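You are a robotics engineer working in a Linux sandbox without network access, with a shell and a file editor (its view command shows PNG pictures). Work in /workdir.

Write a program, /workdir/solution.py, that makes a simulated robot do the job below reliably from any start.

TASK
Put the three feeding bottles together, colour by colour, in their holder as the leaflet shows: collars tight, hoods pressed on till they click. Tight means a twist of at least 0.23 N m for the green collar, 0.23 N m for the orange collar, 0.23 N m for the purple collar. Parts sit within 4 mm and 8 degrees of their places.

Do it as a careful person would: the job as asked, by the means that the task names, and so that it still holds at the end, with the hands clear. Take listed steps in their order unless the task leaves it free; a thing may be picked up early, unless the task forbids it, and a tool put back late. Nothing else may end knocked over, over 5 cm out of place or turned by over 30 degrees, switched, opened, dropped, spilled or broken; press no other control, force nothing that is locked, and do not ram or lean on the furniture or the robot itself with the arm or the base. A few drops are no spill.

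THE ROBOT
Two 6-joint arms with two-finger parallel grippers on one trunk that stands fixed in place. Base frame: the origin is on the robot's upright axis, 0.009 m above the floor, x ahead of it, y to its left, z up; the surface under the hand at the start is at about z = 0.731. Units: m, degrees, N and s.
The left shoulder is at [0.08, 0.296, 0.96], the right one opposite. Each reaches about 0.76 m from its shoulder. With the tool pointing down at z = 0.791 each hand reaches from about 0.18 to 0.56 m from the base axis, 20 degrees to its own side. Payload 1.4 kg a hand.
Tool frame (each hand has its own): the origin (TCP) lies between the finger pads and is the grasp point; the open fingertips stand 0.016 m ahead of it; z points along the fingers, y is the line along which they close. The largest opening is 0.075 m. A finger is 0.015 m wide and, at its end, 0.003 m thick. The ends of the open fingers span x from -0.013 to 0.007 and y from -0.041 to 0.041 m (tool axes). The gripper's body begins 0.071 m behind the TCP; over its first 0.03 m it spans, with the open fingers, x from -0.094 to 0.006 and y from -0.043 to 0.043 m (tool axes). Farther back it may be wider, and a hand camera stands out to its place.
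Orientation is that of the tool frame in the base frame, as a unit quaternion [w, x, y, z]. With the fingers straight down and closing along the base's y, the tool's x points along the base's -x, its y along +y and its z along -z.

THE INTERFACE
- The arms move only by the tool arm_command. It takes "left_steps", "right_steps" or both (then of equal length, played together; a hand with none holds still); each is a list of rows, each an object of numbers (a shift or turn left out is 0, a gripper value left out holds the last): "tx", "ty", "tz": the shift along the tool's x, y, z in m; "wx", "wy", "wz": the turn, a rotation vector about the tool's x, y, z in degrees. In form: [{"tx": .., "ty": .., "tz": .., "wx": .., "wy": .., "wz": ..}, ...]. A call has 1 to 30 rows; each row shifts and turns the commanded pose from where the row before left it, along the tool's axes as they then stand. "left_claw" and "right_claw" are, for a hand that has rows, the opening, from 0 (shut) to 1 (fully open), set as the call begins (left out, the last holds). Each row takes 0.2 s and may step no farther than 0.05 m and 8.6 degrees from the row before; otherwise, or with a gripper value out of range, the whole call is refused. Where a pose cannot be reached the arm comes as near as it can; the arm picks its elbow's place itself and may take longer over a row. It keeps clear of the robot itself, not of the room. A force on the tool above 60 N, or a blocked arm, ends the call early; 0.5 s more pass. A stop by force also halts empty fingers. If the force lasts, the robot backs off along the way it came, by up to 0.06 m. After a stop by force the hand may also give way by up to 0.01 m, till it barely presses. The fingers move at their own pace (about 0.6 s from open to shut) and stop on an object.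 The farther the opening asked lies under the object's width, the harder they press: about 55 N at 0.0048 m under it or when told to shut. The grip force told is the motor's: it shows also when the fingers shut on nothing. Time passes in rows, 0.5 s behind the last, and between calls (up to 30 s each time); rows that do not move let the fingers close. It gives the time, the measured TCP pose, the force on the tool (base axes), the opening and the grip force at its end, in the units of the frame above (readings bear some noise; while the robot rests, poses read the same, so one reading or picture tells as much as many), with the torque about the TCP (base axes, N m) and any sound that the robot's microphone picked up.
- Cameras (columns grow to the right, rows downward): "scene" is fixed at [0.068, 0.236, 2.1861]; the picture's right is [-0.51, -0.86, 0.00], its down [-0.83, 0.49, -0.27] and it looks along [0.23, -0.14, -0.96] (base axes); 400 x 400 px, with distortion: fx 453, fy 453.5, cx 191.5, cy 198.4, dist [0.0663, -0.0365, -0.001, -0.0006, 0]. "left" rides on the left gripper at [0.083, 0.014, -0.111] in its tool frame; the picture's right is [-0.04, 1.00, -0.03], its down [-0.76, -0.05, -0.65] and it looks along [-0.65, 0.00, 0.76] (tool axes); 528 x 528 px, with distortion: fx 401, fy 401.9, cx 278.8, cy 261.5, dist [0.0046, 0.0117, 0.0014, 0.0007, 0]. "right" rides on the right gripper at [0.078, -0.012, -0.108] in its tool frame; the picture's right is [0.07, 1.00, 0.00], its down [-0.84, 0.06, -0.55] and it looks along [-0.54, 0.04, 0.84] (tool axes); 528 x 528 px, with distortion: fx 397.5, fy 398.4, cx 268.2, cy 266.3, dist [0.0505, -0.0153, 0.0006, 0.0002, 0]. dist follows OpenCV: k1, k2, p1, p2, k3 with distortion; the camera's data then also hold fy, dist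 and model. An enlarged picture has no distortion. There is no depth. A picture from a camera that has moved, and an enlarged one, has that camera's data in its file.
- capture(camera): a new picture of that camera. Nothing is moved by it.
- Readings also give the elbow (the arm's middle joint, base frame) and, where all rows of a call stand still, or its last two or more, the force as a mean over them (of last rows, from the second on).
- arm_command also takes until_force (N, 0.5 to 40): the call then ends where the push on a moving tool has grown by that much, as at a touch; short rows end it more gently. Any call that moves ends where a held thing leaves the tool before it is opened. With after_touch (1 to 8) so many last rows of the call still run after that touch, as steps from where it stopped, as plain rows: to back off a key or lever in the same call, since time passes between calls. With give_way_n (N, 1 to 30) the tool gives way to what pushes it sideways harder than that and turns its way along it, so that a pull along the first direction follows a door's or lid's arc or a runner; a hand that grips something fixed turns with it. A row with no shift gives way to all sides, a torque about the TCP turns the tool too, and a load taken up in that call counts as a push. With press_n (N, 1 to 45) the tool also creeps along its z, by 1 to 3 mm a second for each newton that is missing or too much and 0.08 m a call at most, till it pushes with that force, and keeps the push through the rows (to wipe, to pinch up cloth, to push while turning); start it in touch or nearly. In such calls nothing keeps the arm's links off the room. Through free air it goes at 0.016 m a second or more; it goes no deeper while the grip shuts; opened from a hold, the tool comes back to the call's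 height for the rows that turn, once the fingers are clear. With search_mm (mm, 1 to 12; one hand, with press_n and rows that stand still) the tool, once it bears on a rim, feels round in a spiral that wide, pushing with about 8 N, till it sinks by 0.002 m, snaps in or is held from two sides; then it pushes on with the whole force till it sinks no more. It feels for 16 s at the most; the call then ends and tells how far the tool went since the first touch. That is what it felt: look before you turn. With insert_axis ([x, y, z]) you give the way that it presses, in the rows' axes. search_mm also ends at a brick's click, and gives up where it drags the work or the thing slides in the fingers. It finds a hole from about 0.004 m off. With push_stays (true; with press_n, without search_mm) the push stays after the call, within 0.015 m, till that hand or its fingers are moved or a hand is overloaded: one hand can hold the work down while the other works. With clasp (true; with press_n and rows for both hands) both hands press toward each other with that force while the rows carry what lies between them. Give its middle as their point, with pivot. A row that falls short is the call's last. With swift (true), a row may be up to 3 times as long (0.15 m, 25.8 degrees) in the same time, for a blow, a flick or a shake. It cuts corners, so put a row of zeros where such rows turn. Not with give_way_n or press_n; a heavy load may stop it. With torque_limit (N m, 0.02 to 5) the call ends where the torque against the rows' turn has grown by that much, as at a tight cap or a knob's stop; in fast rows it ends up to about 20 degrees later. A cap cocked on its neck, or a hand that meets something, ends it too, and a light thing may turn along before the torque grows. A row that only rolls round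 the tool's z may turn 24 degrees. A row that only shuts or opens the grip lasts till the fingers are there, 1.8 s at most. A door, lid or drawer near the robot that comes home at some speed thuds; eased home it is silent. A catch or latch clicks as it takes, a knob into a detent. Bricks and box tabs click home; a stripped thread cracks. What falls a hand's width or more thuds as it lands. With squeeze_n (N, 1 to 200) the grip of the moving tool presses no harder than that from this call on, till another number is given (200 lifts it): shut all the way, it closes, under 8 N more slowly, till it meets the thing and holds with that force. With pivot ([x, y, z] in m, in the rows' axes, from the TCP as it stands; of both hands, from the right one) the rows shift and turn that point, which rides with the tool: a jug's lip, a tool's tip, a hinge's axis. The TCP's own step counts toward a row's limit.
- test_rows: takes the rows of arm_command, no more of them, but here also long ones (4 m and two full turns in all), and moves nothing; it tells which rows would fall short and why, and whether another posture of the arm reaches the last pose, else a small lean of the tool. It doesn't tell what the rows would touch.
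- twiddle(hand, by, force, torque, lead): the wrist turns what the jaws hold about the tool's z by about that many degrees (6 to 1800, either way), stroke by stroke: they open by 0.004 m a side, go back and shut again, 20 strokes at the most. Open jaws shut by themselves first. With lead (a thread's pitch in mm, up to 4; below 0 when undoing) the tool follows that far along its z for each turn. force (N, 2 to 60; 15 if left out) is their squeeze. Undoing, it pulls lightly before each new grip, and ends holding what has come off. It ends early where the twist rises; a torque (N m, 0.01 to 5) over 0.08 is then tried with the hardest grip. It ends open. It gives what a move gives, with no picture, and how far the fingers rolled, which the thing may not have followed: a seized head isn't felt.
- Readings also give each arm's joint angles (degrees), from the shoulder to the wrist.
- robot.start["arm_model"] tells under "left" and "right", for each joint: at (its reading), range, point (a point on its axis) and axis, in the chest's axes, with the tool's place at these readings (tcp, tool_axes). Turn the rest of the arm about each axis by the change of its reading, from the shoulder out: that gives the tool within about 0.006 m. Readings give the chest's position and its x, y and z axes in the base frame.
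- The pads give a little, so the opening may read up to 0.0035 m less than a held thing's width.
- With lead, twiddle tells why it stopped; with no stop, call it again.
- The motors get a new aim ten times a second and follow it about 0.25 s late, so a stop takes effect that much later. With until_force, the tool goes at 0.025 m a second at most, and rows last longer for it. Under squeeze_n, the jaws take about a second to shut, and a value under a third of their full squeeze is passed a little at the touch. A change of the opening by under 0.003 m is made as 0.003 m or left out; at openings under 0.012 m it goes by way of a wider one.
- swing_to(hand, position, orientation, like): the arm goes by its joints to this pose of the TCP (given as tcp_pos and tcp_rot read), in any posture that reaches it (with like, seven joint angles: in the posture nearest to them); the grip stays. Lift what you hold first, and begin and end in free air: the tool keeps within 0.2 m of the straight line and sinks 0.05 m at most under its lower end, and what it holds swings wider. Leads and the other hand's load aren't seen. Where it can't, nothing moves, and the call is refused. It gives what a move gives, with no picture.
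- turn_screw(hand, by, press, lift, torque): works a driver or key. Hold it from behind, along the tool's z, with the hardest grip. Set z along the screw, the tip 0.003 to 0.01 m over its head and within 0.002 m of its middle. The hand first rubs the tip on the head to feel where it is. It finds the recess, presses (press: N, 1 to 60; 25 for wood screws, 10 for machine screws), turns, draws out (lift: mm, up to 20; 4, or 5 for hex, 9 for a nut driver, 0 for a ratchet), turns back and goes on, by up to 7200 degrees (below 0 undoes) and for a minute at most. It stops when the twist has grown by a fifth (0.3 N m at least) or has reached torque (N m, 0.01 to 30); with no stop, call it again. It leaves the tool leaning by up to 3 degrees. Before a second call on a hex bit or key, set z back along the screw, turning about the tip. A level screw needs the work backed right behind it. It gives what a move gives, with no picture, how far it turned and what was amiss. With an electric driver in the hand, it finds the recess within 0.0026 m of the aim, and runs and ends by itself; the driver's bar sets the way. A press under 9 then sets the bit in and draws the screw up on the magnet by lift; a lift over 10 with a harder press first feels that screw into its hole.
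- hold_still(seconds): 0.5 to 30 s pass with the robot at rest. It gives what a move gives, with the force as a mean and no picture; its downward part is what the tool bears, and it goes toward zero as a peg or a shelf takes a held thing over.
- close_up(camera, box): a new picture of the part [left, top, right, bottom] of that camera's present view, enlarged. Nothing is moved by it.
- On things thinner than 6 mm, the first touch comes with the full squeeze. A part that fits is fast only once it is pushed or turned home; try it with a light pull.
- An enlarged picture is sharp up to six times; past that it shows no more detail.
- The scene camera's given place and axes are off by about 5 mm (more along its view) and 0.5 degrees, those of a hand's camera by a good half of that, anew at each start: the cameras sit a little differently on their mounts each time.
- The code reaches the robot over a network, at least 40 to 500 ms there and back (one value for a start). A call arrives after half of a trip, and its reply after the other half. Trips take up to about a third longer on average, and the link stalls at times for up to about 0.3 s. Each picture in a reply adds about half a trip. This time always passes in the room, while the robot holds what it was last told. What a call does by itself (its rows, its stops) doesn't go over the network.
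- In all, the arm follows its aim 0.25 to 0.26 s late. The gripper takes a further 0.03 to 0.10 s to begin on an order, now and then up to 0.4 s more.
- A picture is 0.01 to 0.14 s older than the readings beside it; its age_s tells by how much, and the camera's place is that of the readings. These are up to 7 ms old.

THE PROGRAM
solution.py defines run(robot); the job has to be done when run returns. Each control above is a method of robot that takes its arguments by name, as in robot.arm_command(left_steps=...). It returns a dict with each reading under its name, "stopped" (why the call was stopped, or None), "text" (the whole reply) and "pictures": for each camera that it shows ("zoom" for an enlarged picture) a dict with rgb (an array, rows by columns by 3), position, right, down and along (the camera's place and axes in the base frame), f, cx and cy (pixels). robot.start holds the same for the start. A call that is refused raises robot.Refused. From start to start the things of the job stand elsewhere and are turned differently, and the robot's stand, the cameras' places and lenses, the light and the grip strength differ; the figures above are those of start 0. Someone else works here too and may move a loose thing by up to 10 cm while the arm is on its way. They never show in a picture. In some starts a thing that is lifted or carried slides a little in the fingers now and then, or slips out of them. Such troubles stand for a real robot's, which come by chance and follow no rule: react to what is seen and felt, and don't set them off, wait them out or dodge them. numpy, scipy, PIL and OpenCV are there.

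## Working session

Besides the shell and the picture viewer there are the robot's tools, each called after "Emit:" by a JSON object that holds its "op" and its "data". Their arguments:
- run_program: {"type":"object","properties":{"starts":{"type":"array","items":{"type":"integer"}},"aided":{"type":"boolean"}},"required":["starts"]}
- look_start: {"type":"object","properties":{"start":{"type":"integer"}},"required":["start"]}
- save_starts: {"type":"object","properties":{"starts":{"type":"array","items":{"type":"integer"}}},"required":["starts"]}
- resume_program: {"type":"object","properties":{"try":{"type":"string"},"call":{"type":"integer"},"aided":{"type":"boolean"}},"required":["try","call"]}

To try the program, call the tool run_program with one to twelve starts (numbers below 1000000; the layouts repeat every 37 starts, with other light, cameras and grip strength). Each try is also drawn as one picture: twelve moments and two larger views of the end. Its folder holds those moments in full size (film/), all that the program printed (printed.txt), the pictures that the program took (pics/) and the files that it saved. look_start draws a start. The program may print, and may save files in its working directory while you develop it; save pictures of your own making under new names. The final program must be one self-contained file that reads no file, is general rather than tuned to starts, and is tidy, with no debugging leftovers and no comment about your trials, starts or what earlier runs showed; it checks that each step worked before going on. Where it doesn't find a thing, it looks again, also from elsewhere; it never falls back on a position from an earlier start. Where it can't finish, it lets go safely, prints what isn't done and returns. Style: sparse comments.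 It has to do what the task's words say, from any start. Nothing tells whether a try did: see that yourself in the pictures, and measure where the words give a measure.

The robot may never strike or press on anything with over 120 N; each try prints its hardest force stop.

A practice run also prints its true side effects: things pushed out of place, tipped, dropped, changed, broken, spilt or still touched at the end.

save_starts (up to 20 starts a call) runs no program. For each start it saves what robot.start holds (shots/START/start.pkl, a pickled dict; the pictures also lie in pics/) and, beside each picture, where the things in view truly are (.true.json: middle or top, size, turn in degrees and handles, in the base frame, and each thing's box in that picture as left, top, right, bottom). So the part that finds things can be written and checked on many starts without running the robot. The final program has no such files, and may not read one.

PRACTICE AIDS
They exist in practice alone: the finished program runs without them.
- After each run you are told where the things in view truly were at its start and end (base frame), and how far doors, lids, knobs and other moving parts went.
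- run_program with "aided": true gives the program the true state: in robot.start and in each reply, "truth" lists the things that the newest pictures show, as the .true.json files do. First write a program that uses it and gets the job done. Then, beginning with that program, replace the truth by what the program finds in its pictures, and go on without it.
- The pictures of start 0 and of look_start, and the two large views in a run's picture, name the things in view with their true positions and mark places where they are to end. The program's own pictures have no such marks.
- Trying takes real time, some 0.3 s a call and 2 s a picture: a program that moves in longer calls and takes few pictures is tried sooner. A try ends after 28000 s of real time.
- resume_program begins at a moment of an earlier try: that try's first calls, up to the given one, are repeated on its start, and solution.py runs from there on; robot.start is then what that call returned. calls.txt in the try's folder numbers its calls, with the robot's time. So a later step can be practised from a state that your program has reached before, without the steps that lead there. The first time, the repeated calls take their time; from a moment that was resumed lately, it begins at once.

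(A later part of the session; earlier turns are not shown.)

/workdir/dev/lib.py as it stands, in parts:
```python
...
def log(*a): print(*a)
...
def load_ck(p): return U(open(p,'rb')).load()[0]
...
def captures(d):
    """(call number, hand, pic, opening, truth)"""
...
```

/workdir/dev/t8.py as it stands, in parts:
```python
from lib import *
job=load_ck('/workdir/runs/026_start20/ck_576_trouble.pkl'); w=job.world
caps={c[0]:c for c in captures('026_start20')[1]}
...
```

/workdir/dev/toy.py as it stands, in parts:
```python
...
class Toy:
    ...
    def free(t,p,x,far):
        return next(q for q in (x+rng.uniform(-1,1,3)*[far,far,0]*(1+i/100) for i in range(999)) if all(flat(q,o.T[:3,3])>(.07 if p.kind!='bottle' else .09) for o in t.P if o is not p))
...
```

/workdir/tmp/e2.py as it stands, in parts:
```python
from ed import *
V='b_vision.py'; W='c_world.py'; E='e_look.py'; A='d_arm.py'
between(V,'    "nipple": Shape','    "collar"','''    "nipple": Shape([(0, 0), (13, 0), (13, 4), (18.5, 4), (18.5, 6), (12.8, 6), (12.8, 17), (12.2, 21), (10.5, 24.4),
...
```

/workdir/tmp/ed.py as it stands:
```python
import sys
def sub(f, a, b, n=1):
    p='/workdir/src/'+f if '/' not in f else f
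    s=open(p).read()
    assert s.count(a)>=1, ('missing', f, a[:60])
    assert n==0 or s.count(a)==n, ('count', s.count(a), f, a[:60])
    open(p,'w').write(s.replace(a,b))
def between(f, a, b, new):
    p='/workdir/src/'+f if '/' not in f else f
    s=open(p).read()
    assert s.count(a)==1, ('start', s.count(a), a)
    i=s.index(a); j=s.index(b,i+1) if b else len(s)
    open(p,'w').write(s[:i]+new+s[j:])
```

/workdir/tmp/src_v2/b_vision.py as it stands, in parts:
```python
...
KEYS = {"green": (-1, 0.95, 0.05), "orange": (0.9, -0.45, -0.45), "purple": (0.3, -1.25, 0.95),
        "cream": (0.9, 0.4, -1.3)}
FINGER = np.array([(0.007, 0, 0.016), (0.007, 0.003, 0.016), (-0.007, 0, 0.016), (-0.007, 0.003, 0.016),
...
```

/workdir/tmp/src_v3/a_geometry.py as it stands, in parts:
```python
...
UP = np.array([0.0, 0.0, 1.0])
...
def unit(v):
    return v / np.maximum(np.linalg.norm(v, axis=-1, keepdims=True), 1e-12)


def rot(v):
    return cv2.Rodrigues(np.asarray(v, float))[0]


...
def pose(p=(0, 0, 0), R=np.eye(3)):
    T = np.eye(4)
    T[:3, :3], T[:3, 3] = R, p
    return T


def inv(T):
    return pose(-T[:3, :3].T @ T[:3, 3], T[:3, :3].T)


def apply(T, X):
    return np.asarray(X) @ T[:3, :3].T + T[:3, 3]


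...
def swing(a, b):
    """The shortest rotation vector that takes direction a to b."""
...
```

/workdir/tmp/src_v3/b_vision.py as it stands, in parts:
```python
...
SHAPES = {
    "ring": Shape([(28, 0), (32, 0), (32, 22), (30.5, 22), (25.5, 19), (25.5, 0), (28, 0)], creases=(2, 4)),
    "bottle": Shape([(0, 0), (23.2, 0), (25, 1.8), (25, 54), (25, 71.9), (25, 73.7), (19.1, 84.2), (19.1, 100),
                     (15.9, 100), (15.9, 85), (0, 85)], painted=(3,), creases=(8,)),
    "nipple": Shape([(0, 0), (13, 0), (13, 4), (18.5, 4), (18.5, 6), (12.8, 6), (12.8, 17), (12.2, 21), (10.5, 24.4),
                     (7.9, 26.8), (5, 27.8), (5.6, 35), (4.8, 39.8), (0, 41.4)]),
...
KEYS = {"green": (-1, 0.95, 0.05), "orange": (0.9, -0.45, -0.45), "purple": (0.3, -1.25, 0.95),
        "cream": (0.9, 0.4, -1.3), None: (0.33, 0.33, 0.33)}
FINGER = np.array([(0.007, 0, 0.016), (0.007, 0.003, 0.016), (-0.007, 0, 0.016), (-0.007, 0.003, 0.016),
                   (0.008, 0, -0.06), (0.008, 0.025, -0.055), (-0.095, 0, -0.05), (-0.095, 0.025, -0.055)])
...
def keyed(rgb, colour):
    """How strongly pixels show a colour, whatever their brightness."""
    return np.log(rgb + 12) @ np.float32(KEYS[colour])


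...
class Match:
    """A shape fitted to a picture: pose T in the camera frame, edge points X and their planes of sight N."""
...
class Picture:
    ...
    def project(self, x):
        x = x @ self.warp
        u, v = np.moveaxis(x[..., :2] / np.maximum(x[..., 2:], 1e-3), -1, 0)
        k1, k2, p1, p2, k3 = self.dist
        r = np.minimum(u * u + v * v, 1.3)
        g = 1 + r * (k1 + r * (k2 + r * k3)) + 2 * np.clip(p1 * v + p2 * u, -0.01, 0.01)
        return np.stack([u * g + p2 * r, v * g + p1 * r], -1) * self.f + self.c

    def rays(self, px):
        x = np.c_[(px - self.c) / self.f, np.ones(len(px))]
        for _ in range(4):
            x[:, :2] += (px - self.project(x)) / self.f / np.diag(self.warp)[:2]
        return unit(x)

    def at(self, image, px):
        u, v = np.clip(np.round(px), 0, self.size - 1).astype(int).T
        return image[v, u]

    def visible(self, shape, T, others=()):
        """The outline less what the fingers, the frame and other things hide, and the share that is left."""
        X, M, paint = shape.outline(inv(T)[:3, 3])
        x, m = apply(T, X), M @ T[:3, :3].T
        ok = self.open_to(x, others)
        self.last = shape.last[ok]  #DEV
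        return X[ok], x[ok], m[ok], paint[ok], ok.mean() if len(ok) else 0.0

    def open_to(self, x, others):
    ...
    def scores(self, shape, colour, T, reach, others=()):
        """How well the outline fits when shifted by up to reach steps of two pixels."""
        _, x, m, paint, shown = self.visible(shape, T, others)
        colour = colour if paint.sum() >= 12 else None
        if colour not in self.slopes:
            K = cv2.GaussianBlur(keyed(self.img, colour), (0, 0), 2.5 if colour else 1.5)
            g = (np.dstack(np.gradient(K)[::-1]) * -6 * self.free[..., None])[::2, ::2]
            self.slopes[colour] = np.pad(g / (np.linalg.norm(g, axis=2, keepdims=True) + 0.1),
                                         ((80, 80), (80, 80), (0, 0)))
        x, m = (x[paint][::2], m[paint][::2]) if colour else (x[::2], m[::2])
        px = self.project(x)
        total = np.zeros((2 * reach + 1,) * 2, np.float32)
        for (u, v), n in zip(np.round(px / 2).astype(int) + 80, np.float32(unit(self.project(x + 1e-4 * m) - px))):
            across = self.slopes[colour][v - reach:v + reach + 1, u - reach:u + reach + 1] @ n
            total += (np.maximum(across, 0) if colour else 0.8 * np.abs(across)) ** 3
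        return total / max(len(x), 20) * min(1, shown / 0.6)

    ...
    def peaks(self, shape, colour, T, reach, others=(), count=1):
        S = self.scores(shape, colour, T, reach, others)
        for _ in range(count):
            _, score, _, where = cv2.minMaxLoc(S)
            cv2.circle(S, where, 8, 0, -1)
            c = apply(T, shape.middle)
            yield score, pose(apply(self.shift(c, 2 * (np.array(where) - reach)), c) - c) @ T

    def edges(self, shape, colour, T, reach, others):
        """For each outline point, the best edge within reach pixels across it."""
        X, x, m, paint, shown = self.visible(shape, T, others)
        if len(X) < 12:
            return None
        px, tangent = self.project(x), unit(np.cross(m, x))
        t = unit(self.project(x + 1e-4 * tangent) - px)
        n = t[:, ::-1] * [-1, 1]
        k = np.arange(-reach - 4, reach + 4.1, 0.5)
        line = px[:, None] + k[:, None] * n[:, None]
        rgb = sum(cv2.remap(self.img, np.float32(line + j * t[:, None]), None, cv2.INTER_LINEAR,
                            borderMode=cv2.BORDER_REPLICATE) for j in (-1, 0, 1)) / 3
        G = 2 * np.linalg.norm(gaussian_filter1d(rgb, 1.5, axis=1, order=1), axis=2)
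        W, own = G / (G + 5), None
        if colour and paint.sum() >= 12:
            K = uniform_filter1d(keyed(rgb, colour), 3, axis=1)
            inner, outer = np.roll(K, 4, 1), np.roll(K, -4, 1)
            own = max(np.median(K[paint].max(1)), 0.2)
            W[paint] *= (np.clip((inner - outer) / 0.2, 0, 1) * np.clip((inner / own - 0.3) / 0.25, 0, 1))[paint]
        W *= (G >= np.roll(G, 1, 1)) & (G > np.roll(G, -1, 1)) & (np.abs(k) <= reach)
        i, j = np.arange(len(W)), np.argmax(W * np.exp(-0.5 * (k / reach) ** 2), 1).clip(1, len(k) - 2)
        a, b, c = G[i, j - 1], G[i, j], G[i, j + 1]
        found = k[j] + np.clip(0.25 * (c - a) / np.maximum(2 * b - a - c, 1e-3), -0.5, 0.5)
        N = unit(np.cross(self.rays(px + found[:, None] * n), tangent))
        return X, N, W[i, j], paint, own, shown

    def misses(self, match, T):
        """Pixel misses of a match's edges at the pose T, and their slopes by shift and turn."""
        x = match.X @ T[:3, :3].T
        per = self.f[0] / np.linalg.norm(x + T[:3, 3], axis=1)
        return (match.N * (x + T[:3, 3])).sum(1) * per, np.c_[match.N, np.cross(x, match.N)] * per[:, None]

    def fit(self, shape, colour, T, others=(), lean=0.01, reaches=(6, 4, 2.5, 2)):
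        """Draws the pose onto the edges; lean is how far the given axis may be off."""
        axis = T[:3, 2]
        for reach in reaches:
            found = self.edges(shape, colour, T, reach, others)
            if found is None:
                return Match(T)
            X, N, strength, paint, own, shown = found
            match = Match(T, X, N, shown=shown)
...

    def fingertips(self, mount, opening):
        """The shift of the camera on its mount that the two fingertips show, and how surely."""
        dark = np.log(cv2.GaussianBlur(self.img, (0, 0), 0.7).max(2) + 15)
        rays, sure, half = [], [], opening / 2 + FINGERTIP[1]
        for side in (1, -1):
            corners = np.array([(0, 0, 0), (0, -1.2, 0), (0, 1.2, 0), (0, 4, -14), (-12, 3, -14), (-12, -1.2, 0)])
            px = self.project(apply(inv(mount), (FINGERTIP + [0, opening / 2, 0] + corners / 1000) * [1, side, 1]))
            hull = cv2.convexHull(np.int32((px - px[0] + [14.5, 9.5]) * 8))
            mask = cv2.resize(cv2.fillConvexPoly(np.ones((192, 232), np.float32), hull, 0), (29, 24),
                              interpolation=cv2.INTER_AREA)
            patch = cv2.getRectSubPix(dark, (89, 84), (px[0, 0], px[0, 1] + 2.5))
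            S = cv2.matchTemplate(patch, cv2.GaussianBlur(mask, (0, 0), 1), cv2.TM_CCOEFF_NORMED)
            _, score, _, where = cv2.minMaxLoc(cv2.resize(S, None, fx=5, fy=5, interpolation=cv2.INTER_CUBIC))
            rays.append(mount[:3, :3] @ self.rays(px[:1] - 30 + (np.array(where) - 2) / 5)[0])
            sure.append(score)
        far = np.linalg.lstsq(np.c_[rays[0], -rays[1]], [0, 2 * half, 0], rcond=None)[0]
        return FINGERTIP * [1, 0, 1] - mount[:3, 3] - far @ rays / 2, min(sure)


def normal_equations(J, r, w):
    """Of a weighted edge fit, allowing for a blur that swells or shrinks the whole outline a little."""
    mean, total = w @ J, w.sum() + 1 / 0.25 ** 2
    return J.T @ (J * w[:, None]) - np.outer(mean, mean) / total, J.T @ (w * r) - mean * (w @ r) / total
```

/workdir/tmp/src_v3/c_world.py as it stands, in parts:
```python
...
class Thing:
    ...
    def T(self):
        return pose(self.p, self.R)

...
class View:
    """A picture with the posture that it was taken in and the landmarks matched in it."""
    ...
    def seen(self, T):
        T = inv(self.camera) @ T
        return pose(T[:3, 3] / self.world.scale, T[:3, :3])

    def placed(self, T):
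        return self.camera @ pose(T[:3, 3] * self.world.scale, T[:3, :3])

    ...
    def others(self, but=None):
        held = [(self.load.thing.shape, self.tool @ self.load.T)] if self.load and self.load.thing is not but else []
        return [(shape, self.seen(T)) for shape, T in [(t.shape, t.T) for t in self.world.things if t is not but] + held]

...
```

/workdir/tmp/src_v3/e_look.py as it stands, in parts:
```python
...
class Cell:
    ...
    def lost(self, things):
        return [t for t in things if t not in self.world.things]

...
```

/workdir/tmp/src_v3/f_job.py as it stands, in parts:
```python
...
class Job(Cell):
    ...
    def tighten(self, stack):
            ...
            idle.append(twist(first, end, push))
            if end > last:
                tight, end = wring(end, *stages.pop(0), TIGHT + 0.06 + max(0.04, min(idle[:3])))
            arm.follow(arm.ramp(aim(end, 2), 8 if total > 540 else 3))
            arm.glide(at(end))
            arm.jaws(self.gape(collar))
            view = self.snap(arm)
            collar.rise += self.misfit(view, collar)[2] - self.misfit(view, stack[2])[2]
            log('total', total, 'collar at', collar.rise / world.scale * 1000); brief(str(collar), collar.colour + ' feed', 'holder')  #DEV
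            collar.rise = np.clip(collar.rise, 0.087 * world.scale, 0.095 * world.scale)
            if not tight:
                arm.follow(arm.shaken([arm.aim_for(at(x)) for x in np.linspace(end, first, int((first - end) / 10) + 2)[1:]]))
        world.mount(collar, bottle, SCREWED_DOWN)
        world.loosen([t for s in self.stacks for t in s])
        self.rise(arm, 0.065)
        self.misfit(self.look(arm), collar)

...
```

View /workdir/tmp/a.png

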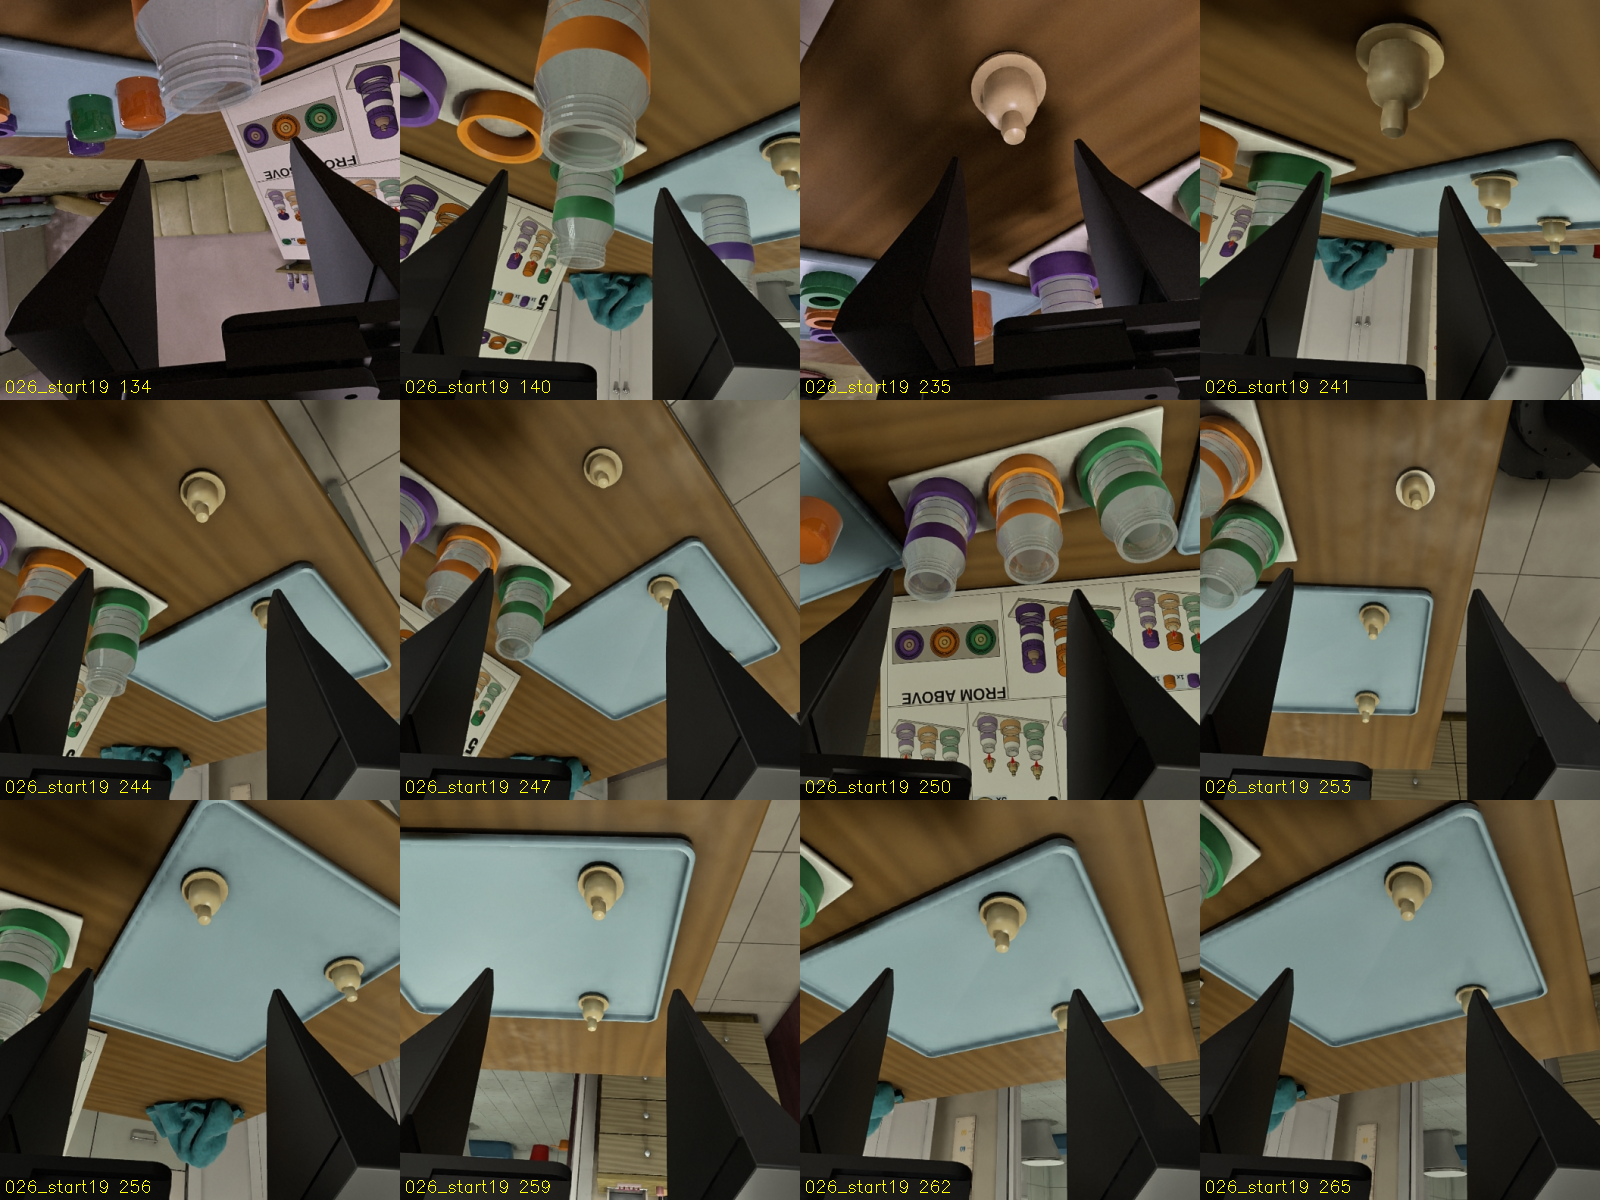

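```bash
cd /workdir; cat > tmp/e4.py <<'E'
from ed import *
V='b_vision.py'
sub(V,'''        "cream": (0.9, 0.4, -1.3), None: (0.33, 0.33, 0.33)}''','''        "cream": (0.9, 0.4, -1.3)}''')
sub(V,'''            K = cv2.GaussianBlur(keyed(self.img, colour), (0, 0), 2.5 if colour else 1.5)
            g = (np.dstack(np.gradient(K)[::-1]) * -6 * self.free[..., None])[::2, ::2]
''','''            K = cv2.GaussianBlur(keyed(self.img, colour) if colour else np.log(self.img + 12), (0, 0), 2.5 if colour else 2)
            g = np.stack(np.gradient(np.atleast_3d(K), axis=(1, 0)), -1)[::2, ::2]
            g = np.take_along_axis(g, (g * g).sum(3, keepdims=True).argmax(2)[..., None], 2)[:, :, 0]
            g = g * self.free[::2, ::2, None] * -6
''')
between(V,'''    def edges(self''','''    def misses(self''','''    def edges(self, shape, colour, T, reach, others):
        """For each outline point, the best edge within reach pixels across it."""
        X, x, m, paint, shown = self.visible(shape, T, others)
        if len(X) < 12:
            return None
        px, tangent = self.project(x), unit(np.cross(m, x))
        t = unit(self.project(x + 1e-4 * tangent) - px)
        n = t[:, ::-1] * [-1, 1]
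        k = np.arange(-reach - 4, reach + 4.1, 0.5)
        line = px[:, None] + k[:, None] * n[:, None]
        rgb = sum(cv2.remap(self.img, np.float32(line + j * t[:, None]), None, cv2.INTER_LINEAR,
                            borderMode=cv2.BORDER_REPLICATE) for j in (-1, 0, 1)) / 3
        slope = gaussian_filter1d(rgb, 1.5, axis=1, order=1)
        G = 2 * np.linalg.norm(slope, axis=2)
        W = G / (G + 5)
        clear = (G > 1.7) & (np.linalg.norm(slope / (rgb + 25), axis=2) > CLEAR)
        if colour and paint.sum() >= 12:
            K = uniform_filter1d(keyed(rgb, colour), 3, axis=1)
            inner, outer = np.roll(K, 4, 1), np.roll(K, -4, 1)
            own = max(np.median(K[paint].max(1)), 0.2)
            W[paint] *= (np.clip((inner - outer) / 0.2, 0, 1) * np.clip((inner / own - 0.3) / 0.25, 0, 1))[paint]
            clear = W > 0.15
        W *= (G >= np.roll(G, 1, 1)) & (G > np.roll(G, -1, 1)) & (np.abs(k) <= reach)
        i, j = np.arange(len(W)), np.argmax(W * np.exp(-0.5 * (k / reach) ** 2), 1).clip(1, len(k) - 2)
        a, b, c = G[i, j - 1], G[i, j], G[i, j + 1]
        found = k[j] + np.clip(0.25 * (c - a) / np.maximum(2 * b - a - c, 1e-3), -0.5, 0.5)
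        N = unit(np.cross(self.rays(px + found[:, None] * n), tangent))
        return X, N, W[i, j], clear[i, j] & (W[i, j] > 0), paint, shown

''')
between(V,'''    def fit(self''','''    def fingertips(self''','''    def trace(self, shape, colour, T, others, lean, reaches):
        """Draws the pose onto the edges (of a colour, or any); lean is how far the given axis may be off."""
        axis = T[:3, 2]
        for reach in reaches:
            found = self.edges(shape, colour, T, reach, others)
            if found is None:
                return Match(T)
            X, N, strength, clear, paint, shown = found
            match = Match(T, X, N, shown=shown)
            match.idx = self.last  #DEV
            for _ in range(4):
                r, J = self.misses(match, T)
                match.w = strength ** 2 / (1 + (r / (0.3 * reach)) ** 2) ** 2
                H, g = normal_equations(J, r, match.w)
                H += np.diag([1e4] * 3 + [lean ** -2] * 3)
                H[3:, 3:] += 1e8 * np.outer(T[:3, 2], T[:3, 2])
                g[3:] += swing(axis, T[:3, 2]) / lean ** 2
                step = -np.linalg.solve(H, g)
                match.T = T = pose(T[:3, 3] + step[:3], rot(step[3:]) @ T[:3, :3])
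        good = clear & (np.abs(self.misses(match, T)[0]) < 1.2)
        match.quality = np.average(good, weights=1 + paint) ** (1 if colour and paint.sum() >= 12 else 2)
        match.good = good  #DEV
        return match

    def coloured(self, shape, colour, T, others):
        """The share of a shape's coloured surface that shows the colour."""
        skin, area = shape.skin(inv(T)[:3, 3])
        ok = self.open_to(apply(T, skin), others)
        if ok.sum() < 8:
            return 1.0
        K = keyed(self.at(self.img, self.project(apply(T, skin[ok]))), colour)
        return np.average(K > 0.35 * max(np.percentile(K, 70), 0.2 if colour == "cream" else 0.4), weights=area[ok])

    def fit(self, shape, colour, T, others=(), lean=0.01, reaches=(6, 4, 2.5, 2)):
        """A match by the edges of the colour or, before a ground of like colour, by plain edges."""
        best = Match(T, quality=-1)
        for key in dict.fromkeys((colour, None)):
            match = self.trace(shape, key, T, others, lean, reaches)
            match.quality *= self.coloured(shape, colour, match.T, others) if colour else 1
            best = max(best, match, key=lambda m: m.quality)
            if best.quality > 0.75:
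                break
        return best

    def find(self, shape, colour, T, reach, others=(), lean=0.01):
        """The best match within reach pixels of a pose."""
        guesses = [T] + [G for key in dict.fromkeys((colour, None))
                         for _, G in self.peaks(shape, key, T, min(int(reach / 2), 78), others, 2)]
        return max((self.fit(shape, colour, G, others, lean) for G in guesses),
                   key=lambda m: m.quality * min(1, m.shown / 0.4))

''')
sub(V,'''FINGER = np''','''CLEAR = 0.015
FINGER = np''')
E
cd tmp; python3 e4.py; cd ../dev; cat > t9.py <<'E'
from lib import *
import lib,time
cases=[('026_start20','ck_576_trouble',('hood',0),(567,573,576,579,582,585,591,594,597)),('026_start19','ck_244_trouble',('nipple',None),(235,241,244,247,253))]
rng=np.random.default_rng(0)
for d,ck,(kind,i),ns in cases:
    job=load_ck(f'/workdir/runs/{d}/{ck}.pkl'); w=job.world
    caps={c[0]:c for c in captures(d)[1]}
    th=job.lost(job.parts[kind])[0]
    for n in ns:
        _,h,pic,op,tr=caps[n]; arm=getattr(job,h); v=View(w,arm.cal,pic,op,None); out=[]
        for C in (0,.01,.015,.02,.03):
            lib.CLEAR=C
            m=v.picture.find(th.shape,th.colour,v.seen(th.T),50)
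            rng=np.random.default_rng(0)
            fp=[v.picture.fit(SHAPES[k],c,v.seen(pose(th.p+rot(UP*rng.uniform(0,7))@[rng.uniform(.06,.12),0,0])),v.others()) for k,c in [('nipple','cream'),('hood','orange'),('collar','orange')]*8]
            out.append(f'{m.quality:.2f}/{max([f.quality for f in fp if f.shown>.5] or [0]):.2f}')
        print(d,n,*out,(v.placed(m.T)[:3,3]-th.p)*1000)
E
python3 t9.py
```

```text
026_start20 567 0.84/0.28 0.84/0.28 0.84/0.28 0.84/0.28 0.84/0.28 [0.119 0.647 0.964]
026_start20 573 0.70/0.20 0.70/0.20 0.70/0.17 0.70/0.17 0.70/0.17 [-0.15   1.945  0.159]
026_start20 576 0.70/0.21 0.70/0.18 0.70/0.18 0.70/0.18 0.70/0.18 [-1.397  0.918  0.825]
026_start20 579 0.78/0.29 0.78/0.29 0.78/0.29 0.78/0.29 0.78/0.29 [-0.681  1.202 -2.58 ]
026_start20 582 0.62/0.26 0.62/0.26 0.62/0.26 0.62/0.26 0.62/0.26 [-1.416 -0.18  -0.086]
026_start20 585 0.71/0.23 0.71/0.23 0.71/0.23 0.71/0.23 0.71/0.23 [-0.179  3.843  0.769]
026_start20 591 0.59/0.19 0.59/0.19 0.59/0.19 0.59/0.19 0.59/0.19 [0.863 2.211 0.241]
026_start20 594 0.62/0.24 0.62/0.24 0.62/0.24 0.62/0.24 0.62/0.24 [0.682 2.115 0.069]
026_start20 597 0.74/0.35 0.74/0.35 0.74/0.35 0.74/0.35 0.74/0.35 [ 0.02   0.553 -0.028]
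026_start19 235 0.85/0.42 0.85/0.31 0.85/0.23 0.85/0.23 0.84/0.23 [ 1.971  2.16  -1.586]
026_start19 241 0.89/0.21 0.89/0.21 0.89/0.21 0.89/0.21 0.89/0.21 [-0.368  1.502  0.7  ]
026_start19 244 0.94/0.18 0.94/0.18 0.91/0.18 0.91/0.18 0.90/0.18 [0.882 1.531 0.677]
026_start19 247 0.92/0.23 0.92/0.23 0.91/0.23 0.90/0.23 0.88/0.23 [-1.753 -0.023 -1.492]
026_start19 253 0.84/0.24 0.84/0.24 0.84/0.24 0.84/0.24 0.84/0.24 [-2.657  4.721  0.897]
```

```bash
cd /workdir; for k in nipple hood bottle; do echo == $k; for s in 0 12 19 20 36 7; do ./L 026_start$s | awk '/CHECKPOINT collar/{skip=1} /CHECKPOINT tight/{skip=0} !skip' | grep "misfit.* $k " | cut -c1-110 | sed "s/^/$s /"; done; done; echo; for s in 12 20 36; do ./L 026_start$s | awk '/CHECKPOINT collar/{exit} 1' | grep "misfit.* collar " | cut -c1-110| sed "s/^/$s /"; done; for s in 12 20 36; do ./L 026_start$s | grep -E "\] (total|wrench)" | cut -d' ' -f3- | sed 's/collar at//; s/total//' | awk '{if($1=="wrench") printf "\n%s: ",$0; else printf "%s:%.1f ",$1,$2}'; done
```

```text
== nipple
0 [156 334.7] misfit nipple 0.8234 1.0 [-0.06 -0.4 1.26] [-0.163 -0.474 0.]
0 [180 399.2] misfit nipple 0.9037 1.0 [-0.1 -1. -5.6] [-0.49 -1.16 0.]
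12 [167 378.7] misfit nipple 0.892 1.0 [-0.4 -0.5 -7.2] [0.004 -0.333 0.]
12 [188 435.9] misfit nipple 0.9255 1.0 [-0.106 0.138 -0.312] [-0.478 -0.498 0.]
12 [219 522.9] misfit nipple 0.8933 1.0 [0.326 0.364 0.902] [0.67 -0.603 0.]
20 [191 409.4] misfit nipple 0.8346 1.0 [-0.42 0.36 -4.73] [0.171 -0.713 0.]
20 [213 468.9] misfit nipple 0.8672 1.0 [-0.11 0.1 -4.16] [-0.151 -0.526 0.]
20 [237 536.6] misfit nipple 0.8366 1.0 [0.04 -0.18 -3.56] [-0.436 -0.656 0.]
36 [157 352.3] misfit nipple 0.8556 1.0 [-0.455 0.896 -0.033] [-0.317 -0.491 0.]
36 [180 414.8] misfit nipple 0.95 1.0 [0.265 0.109 -0.721] [-0.412 -0.474 0.]
36 [207 490.3] misfit nipple 0.7362 1.0 [0.36 0.25 -1.92] [0.731 -0.914 0.]
7 [165 358.0] misfit nipple 0.3285 1.0 [0. -0.6 -5.2] [-0.152 0.418 0.]
7 [189 422.7] misfit nipple 0.8933 1.0 [0. 0.5 -5.1] [-2.46 -3.58 0.]
7 [214 491.4] misfit nipple 0.9535 0.9677 [-0.216 0.048 0.192] [-0.134 0.304 0.]
== hood
12 [561 1415.8] misfit green hood 0.8948 1.0 [-0.26 0.05 -2.67] [0.041 0.607 -0.]
12 [605 1537.1] misfit orange hood 0.8431 1.0 [-0.58 -1.26 -0.33] [0.949 0.369 -0.]
12 [636 1619.5] misfit purple hood 0.8939 1.0 [-0.15 -0.48 -2.21] [0.882 -0.494 0.]
20 [828 1895.8] misfit green hood 0.8768 1.0 [-0.04 -0.69 -3.11] [-0.65 -1.71 0.]
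20 [856 1967.3] misfit orange hood 0.6017 1.0 [-0.122 0.131 -0.331] [0.058 0.906 -0.]
20 [902 2087.3] misfit purple hood 0.7676 1.0 [-0.11 -0.14 -1.57] [-0.748 0.506 0.]
36 [590 1433.8] misfit green hood 0.8083 1.0 [-0.22 -0.09 -1.64] [-0.089 0.868 0.]
36 [654 1609.8] misfit orange hood 0.7937 1.0 [-0.27 -0.16 -2.55] [2.5 -1.38 0.]
36 [679 1671.7] misfit purple hood 0.9112 1.0 [-0.04 -0.92 -2.13] [0.82 -1.08 0.]
== bottle
0 [84 153.0] misfit green bottle 0.9444 0.8464 [-1.39 -1.09 -2.08] [0.289 -0.01 0.]
0 [105 206.7] misfit orange bottle 0.9435 0.8551 [-0.009 -0.051 -0.054] [0.005 0.067 -0.]
0 [133 274.9] misfit purple bottle 0.4385 0.7837 [-0.42 -4.43 -4.07] [0.4 1.49 -0.]
12 [94 184.3] misfit green bottle 0.9248 0.8577 [-0.078 0.016 -0.136] [-0.128 0.043 0.]
12 [117 244.1] misfit orange bottle 0.9873 0.865 [-0.061 0.046 0.003] [-0.109 0.028 0.]
12 [144 313.1] misfit purple bottle 0.9461 0.6844 [-0.079 -0.071 -0.198] [-0.049 0.131 0.]
19 [106 207.8] misfit green bottle 0.8925 0.5576 [-0.09 -0.164 -0.28] [0.025 0.204 -0.]
19 [160 361.1] misfit orange bottle 0.9331 0.8286 [-0.043 0.076 0.116] [-0.049 -0.132 0.]
19 [209 495.8] misfit purple bottle 0.9447 0.8475 [-0.032 0.083 0.111] [-0.053 -0.114 0.]
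20 [110 213.5] misfit green bottle 0.9019 0.8369 [-0.016 0.133 -0.361] [-0.076 -0.173 0.]
20 [148 292.8] misfit orange bottle 0.9194 0.8686 [0.082 0.096 -0.2] [0.103 -0.169 0.]
20 [169 350.6] misfit purple bottle 0.8385 0.8617 [-0.057 0.112 0.076] [-0.159 -0.083 0.]
36 [88 163.2] misfit green bottle 0.9499 0.865 [-0.099 0.149 -0.148] [-0.221 -0.033 0.]
36 [111 226.7] misfit orange bottle 0.9435 0.8613 [-0.024 0.164 0.035] [-0.13 -0.09 0.]
36 [135 291.0] misfit purple bottle 0.912 0.8442 [-0.064 0.097 0.073] [-0.162 0.022 0.]
7 [90 166.3] misfit green bottle 0.9693 0.8607 [-0.117 0.02 0.243] [-0.183 0.183 0.]
7 [115 230.9] misfit orange bottle 0.9472 0.7837 [0.014 0.02 0.004] [-0.023 -0.037 0.]
7 [143 299.9] misfit purple bottle 0.9636 0.5964 [-0.05 -0.098 -0.074] [0.069 0.127 -0.]

12 [240 582.2] misfit green collar 0.9432 0.7286 [0.047 -0.091 -0.427] [-0.363 0.256 0.]
12 [263 648.8] misfit orange collar 0.9612 0.7268 [0.01 -0.16 -1.32] [-0.229 0.535 0.]
12 [291 728.5] misfit purple collar 0.93 0.7606 [-0.01 -0.143 -0.371] [-0.006 0.383 0.]
20 [259 598.3] misfit green collar 0.9351 0.7337 [-0.03 -0.03 -2.26] [-0.22 0.476 0.]
20 [283 664.9] misfit orange collar 0.8983 0.7585 [0.13 0.7 -1.14] [-0.025 0.01 0.]
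20 [331 797.1] misfit purple collar 0.9397 0.7391 [0.139 0.592 -0.007] [-0.036 -0.123 0.]
36 [230 556.2] misfit green collar 0.89 0.7337 [-0.02 -0.05 -1.25] [-0.282 0.506 0.]
36 [252 617.6] misfit orange collar 0.8675 0.7321 [0.041 0.272 -0.558] [0.485 0.258 -0.]
36 [273 675.6] misfit purple collar 0.808 0.7536 [-0.095 0.205 -0.259] [-0.412 0.059 0.]

wrench right 10 60 -60 0.4616: 117:92.3 234:90.9 351:89.0 468:87.8 585:87.1 702:88.0 
wrench left 10 60 -60 0.4531: 117:91.9 234:90.3 351:89.1 468:87.9 585:87.9 702:87.6 
wrench left 10 60 -60 0.3976: 117:91.8 234:90.5 351:89.3 468:87.9 585:87.4 702:87.9 819:87.9 
wrench left 20 60 -60 0.5145: 117:94.0 234:92.9 351:91.3 468:90.1 585:88.8 702:88.2 
wrench left 10 60 -60 0.4768: 117:93.6 234:93.3 351:91.2 468:90.1 585:88.3 702:87.6 
wrench left 10 60 -60 0.4494: 117:93.4 234:92.3 351:90.8 468:89.4 585:88.3 702:87.3 
wrench right 10 60 -60 0.4289: 117:93.4 234:92.1 351:90.8 468:89.4 585:88.2 702:88.0 819:88.1 936:88.4 1053:87.9 
wrench left 10 60 -60 0.4629: 117:92.4 234:91.0 351:89.6 468:88.4 585:87.8 702:88.5 
wrench left 10 60 -60 0.4205: 117:92.8 234:91.6 351:90.4 468:88.8 585:88.1 702:87.9 819:87.4 
```

```bash
cd /workdir; for s in 0 12 19 20 36 7; do ./L 026_start$s | grep "\] held " | cut -d' ' -f4- | cut -c1-100 | sed "s/^/$s /" | grep -v search; done | sort -k3,3 | awk '{$1=$1};1' | sed -E 's/([0-9]\.[0-9]{2})[0-9]+/\1/g'; for s in 12 20 36; do ./L 026_start$s | grep -E "heard" | cut -c1-140; done
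```

```text
0 nipple 0.52 [-1.89 -0.16 2.75] [-0.15 0.08 0.07]
0 nipple 0.55 [-0.67 -0.59 0.40] [0.72 -1.08 -0.26]
12 nipple 0.61 [0.31 -0.22 -0.16] [0.49 -0.63 -0.09]
36 nipple 0.62 [2.45 0.14 -2.19] [-0.22 1.51 0.13]
36 nipple 0.63 [0.74 -0.2 1.02] [-0.36 1.24 0.1]
12 nipple 0.70 [0.47 0.24 -2.45] [-0.02 -0.99 0.01]
19 nipple 0.70 [-2.04 -0.75 1.27] [1.35 -0.48 -0.36]
20 nipple 0.71 [0.06 -0.06 -0.01] [0.58 -0.57 -0.1]
7 nipple 0.72 [0.27 -0.35 0.13] [0.19 0.91 -0.13]
20 nipple 0.73 [1.34 0.38 -1.26] [-0.52 3.08 0.19]
12 nipple 0.77 [-0.16 0.02 0.26] [0.18 1.04 -0.05]
20 nipple 0.79 [0.15 -0.21 -0.59] [0.72 -0.58 -0.19]
7 nipple 0.81 [0.39 -0.21 0.12] [-0.1 1.45 0.05]
7 nipple 0.82 [0.26 -0.17 -0.20] [-0.17 0.70 0.06]
36 nipple 0.83 [0.11 -0.34 -0.78] [-0.01 -1.69 0.]
0 nipple 0.95 [-0.37 -0.22 0.47] [0.47 0.45 -0.08]
0 green bottle 0.92 [-0.32 -0.78 -0.04] [0.38 -0.44 -0.10]
0 orange bottle 0.89 [-0.29 -0.06 0.29] [0.1 -0.60 -0.02]
0 purple bottle 0.94 [0.20 -0.41 -0.06] [0.21 0.15 -0.1]
12 green bottle 0.92 [0.09 0.33 -0.11] [-0.17 -0.19 0.01]
12 orange bottle 0.92 [0.34 -0.07 0.14] [0.03 -0.02 -0.00]
12 purple bottle 0.93 [-0.23 0.52 0.20] [-0.21 0.07 0.1]
19 green bottle 0.88 [0.08 0.46 0.40] [-0.14 0.30 0.21]
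19 orange bottle 0.84 [0.92 0.58 -0.64] [-0.35 0.50 0.20]
19 orange bottle 0.91 [-0.09 0.06 0.36] [-0.01 0.01 0.01]
19 purple bottle 0.67 [-1.43 -0.28 0.39] [0.4 -0.94 -0.18]
19 purple bottle 0.93 [-0.88 -0.56 -0.31] [0.09 0.08 -0.05]
20 green bottle 0.77 [-2.47 -0.18 1.48] [0.15 -0.04 -0.07]
20 orange bottle 0.89 [-1.82 1.35 -0.45] [-0.70 -0.65 0.12]
20 purple bottle 0.87 [-0.62 0.16 -0.20] [0.07 -0.52 -0.02]
36 green bottle 0.88 [0.31 -0.17 0.23] [-0.12 0.06 0.01]
36 orange bottle 0.87 [-0.45 0.20 0.09] [-0.31 -0.34 0.05]
36 purple bottle 0.77 [-0.81 -0.12 0.96] [-0.03 -0.53 0.01]
7 green bottle 0.88 [-0.46 -0.87 0.31] [0.38 -0.60 -0.10]
7 orange bottle 0.93 [-2.28 -0.4 2.61] [0.13 -1.66 -0.06]
7 purple bottle 0.20 [0.67 -0.21 -0.71] [0.26 0.13 -0.18]
12 green collar 0.88 [0.09 0.14 0.13] [0.28 0.00 -0.16]
12 orange collar 0.80 [0.33 0.24 0.03] [-0.09 0.47 0.03]
12 purple collar 0.67 [-0.26 0.03 0.82] [0.47 0.57 -0.08]
20 green collar 0.84 [-0.10 0.09 0.18] [0.18 0.31 -0.11]
20 orange collar 0.74 [0.41 0.13 0.01] [0.09 0.45 -0.02]
20 purple collar 0.75 [0.65 0.10 -0.01] [0.16 0.5 -0.06]
20 purple collar 0.75 [0.18 -0.06 -0.88] [-0.03 0.47 0.01]
36 green collar 0.87 [-0.33 0.05 0.14] [-0.04 0.29 0.02]
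36 orange collar 0.71 [0.55 -0.00 -0.52] [0.40 0.50 -0.10]
36 purple collar 0.68 [-0.43 0.00 0.79] [0.02 0.10 -0.00]
7 green collar 0.92 [-0.16 -0.16 0.18] [-0.03 0.01 0.01]
7 green collar 0.93 [0.09 -0.19 -0.1] [-0.06 0.14 0.03]
7 green collar 0.94 [0.16 -0.23 -0.30] [-0.05 -0.04 0.02]
7 green collar 0.95 [-0.06 -0.22 0.03] [0.00 0.10 -0.00]
12 green hood 0.83 [0.45 0.43 -0.46] [-0.65 0.63 0.41]
12 green hood 0.91 [-0.59 0.62 0.43] [-1.2 2.32 0.69]
12 orange hood 0.72 [0.59 -0.03 -0.53] [0.13 1.31 -0.05]
12 orange hood 0.88 [0.79 -0.25 -0.28] [0.77 1.41 -0.28]
12 purple hood 0.83 [0.06 -0.31 -0.25] [1.02 0.32 -0.27]
20 green hood 0.70 [-0.94 -0.46 1.59] [1.32 3.74 -0.23]
20 green hood 0.84 [-0.47 -0.32 -0.26] [0.42 -0.12 -0.35]
20 orange hood 0.66 [0.95 0.58 -1.05] [-0.50 0.66 0.50]
20 purple hood 0.67 [-0.95 0.33 1.01] [0.44 -0.36 -0.25]
20 purple hood 0.85 [0.84 0.19 -1.49] [-0.03 0.08 0.02]
36 green hood 0.48 [0.41 -0.42 -0.81] [0.61 0.12 -0.35]
36 orange hood 0.86 [0.18 -0.53 -0.13] [1.83 0.32 -0.76]
36 orange hood 0.86 [1.38 -0.4 -1.53] [1.37 1.92 -0.5]
36 orange hood 0.97 [0.23 -0.44 -0.2] [1.45 0.66 -0.59]
36 purple hood 0.76 [0.50 -0.44 -0.80] [0.74 0.04 -0.13]
[556 1405.0] >> arm_command None [heard: snap]
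[600 1526.5] >> arm_command None [heard: snap]
[631 1609.1] >> arm_command None [heard: snap]
[823 1885.6] >> arm_command None [heard: snap]
[851 1956.7] >> arm_command None [heard: snap]
[897 2076.8] >> arm_command None [heard: snap]
[585 1423.3] >> arm_command None [heard: snap]
[649 1599.5] >> arm_command None [heard: snap]
[674 1661.6] >> arm_command None [heard: snap]
```

```bash
cd /workdir/dev; cat > t10.py <<'E'
from lib import *
for f in sorted(glob.glob('/workdir/runs/026_*/ck_*_bottle.pkl')):
    job=load_ck(f); w=job.world; out=[]
    for st in job.stacks:
        out.append(np.round((st[1].p-st[0].p)*1000,1))
    print(f[14:30],*out, np.round(job.stacks[1][0].p,3), np.round(job.aisle,3))
import json
for s in range(37):
    L=[x for f in('scene','left','right') for x in json.load(open(f'/workdir/shots/{s}/pics/000_{f}.true.json'))['things'] if 'holder' in x['name']][0]
    print(s,L['centre'],L['yaw'],round(L['size'][0]/.232,2),end=' | ')
E
python3 t10.py; cat meet2.py
```

```text
026_start0/ck_13 [-2.7 -1.   0.3] [ 0.  -0.4 -0.2] [-1.  -0.4 -0.1] [0.514 0.091 0.741] [0.383 0.102 0.737]
026_start12/ck_1 [ 0.  -0.4  0.2] [ 0.2 -0.5  0.1] [ 0.2 -0.3  0.1] [0.429 0.036 0.75 ] [0.339 0.006 0.746]
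026_start19/ck_2 [-1.   0.5  0.2] [-0.5  0.2  0.3] [-0.1  0.3  0.2] [ 0.594 -0.122  0.744] [ 0.458 -0.116  0.74 ]
026_start20/ck_1 [-0.6 -0.1  0.2] [0.7 0.  0.2] [ 0.5 -0.2  0.1] [0.529 0.219 0.745] [0.399 0.188 0.741]
026_start36/ck_1 [-0.1 -0.6  0.4] [0.2 0.3 0.3] [-0.3  0.5  0.1] [0.425 0.015 0.75 ] [0.34  0.003 0.746]
026_start7/ck_14 [ 0.9 -0.1  0.2] [0.7 0.  0.3] [-0.6  0.6  0. ] [ 0.454 -0.058  0.757] [ 0.356 -0.038  0.754]
0 [0.517, 0.093, 0.745] -88.0 0.96 | 1 [0.496, -0.2, 0.751] -110.0 1.07 | 2 [0.544, 0.084, 0.753] -97.0 1.08 | 3 [0.552, -0.021, 0.764] -86.0 1.06 | 4 [0.49, 0.083, 0.749] -85.0 1.02 | 5 [0.407, -0.147, 0.751] -103.0 0.97 | 6 [0.549, -0.091, 0.754] -100.0 1.04 | 7 [0.452, -0.059, 0.763] -98.0 0.96 | 8 [0.486, 0.075, 0.754] -88.0 1.0 | 9 [0.433, 0.047, 0.756] -87.0 0.93 | 10 [0.441, 0.036, 0.764] -100.0 1.08 | 11 [0.454, 0.209, 0.75] -77.0 0.98 | 12 [0.424, 0.044, 0.758] -78.0 1.07 | 13 [0.431, 0.141, 0.765] -86.0 1.04 | 14 [0.443, 0.114, 0.755] -72.0 1.06 | 15 [0.546, 0.063, 0.749] -81.0 0.93 | 16 [0.529, 0.096, 0.745] -95.0 1.0 | 17 [0.542, 0.084, 0.754] -76.0 0.94 | 18 [0.572, -0.184, 0.753] -111.0 1.05 | 19 [0.594, -0.107, 0.746] -93.0 1.07 | 20 [0.525, 0.218, 0.751] -74.0 0.99 | 21 [0.479, -0.123, 0.752] -103.0 0.92 | 22 [0.469, -0.152, 0.746] -101.0 0.98 | 23 [0.41, -0.075, 0.763] -131.0 0.98 | 24 [0.479, -0.076, 0.755] -82.0 0.99 | 25 [0.566, -0.116, 0.762] -93.0 0.98 | 26 [0.437, -0.045, 0.764] -101.0 1.03 | 27 [0.452, 0.095, 0.752] -90.0 0.94 | 28 [0.392, 0.164, 0.753] -71.0 0.99 | 29 [0.458, -0.007, 0.762] -83.0 1.06 | 30 [0.441, -0.132, 0.749] -89.0 0.99 | 31 [0.55, -0.095, 0.753] -104.0 0.96 | 32 [0.483, 0.161, 0.755] -72.0 1.04 | 33 [0.515, 0.023, 0.757] -82.0 0.94 | 34 [0.487, 0.044, 0.758] -76.0 0.99 | 35 [0.556, 0.003, 0.746] -100.0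 0.97 | 36 [0.423, 0.018, 0.757] -92.0 1.06 | from meet import *
for x in ([.33,0,.92,40,-90,20,-95,100],[.33,-.03,.92,40,-90,20,-95,100],[.33,-.03,.92,45,-90,15,-90,105],[.33,-.03,.92,35,-90,20,-90,100]):
  for tA in (0,10,25,40):
    A,B=conf(x,tA); print(x,tA,np.round(rate(x,tA),3),(inverse(bR,A[1])/DEG).round(),(inverse(bL,B[0])/DEG).round())
```

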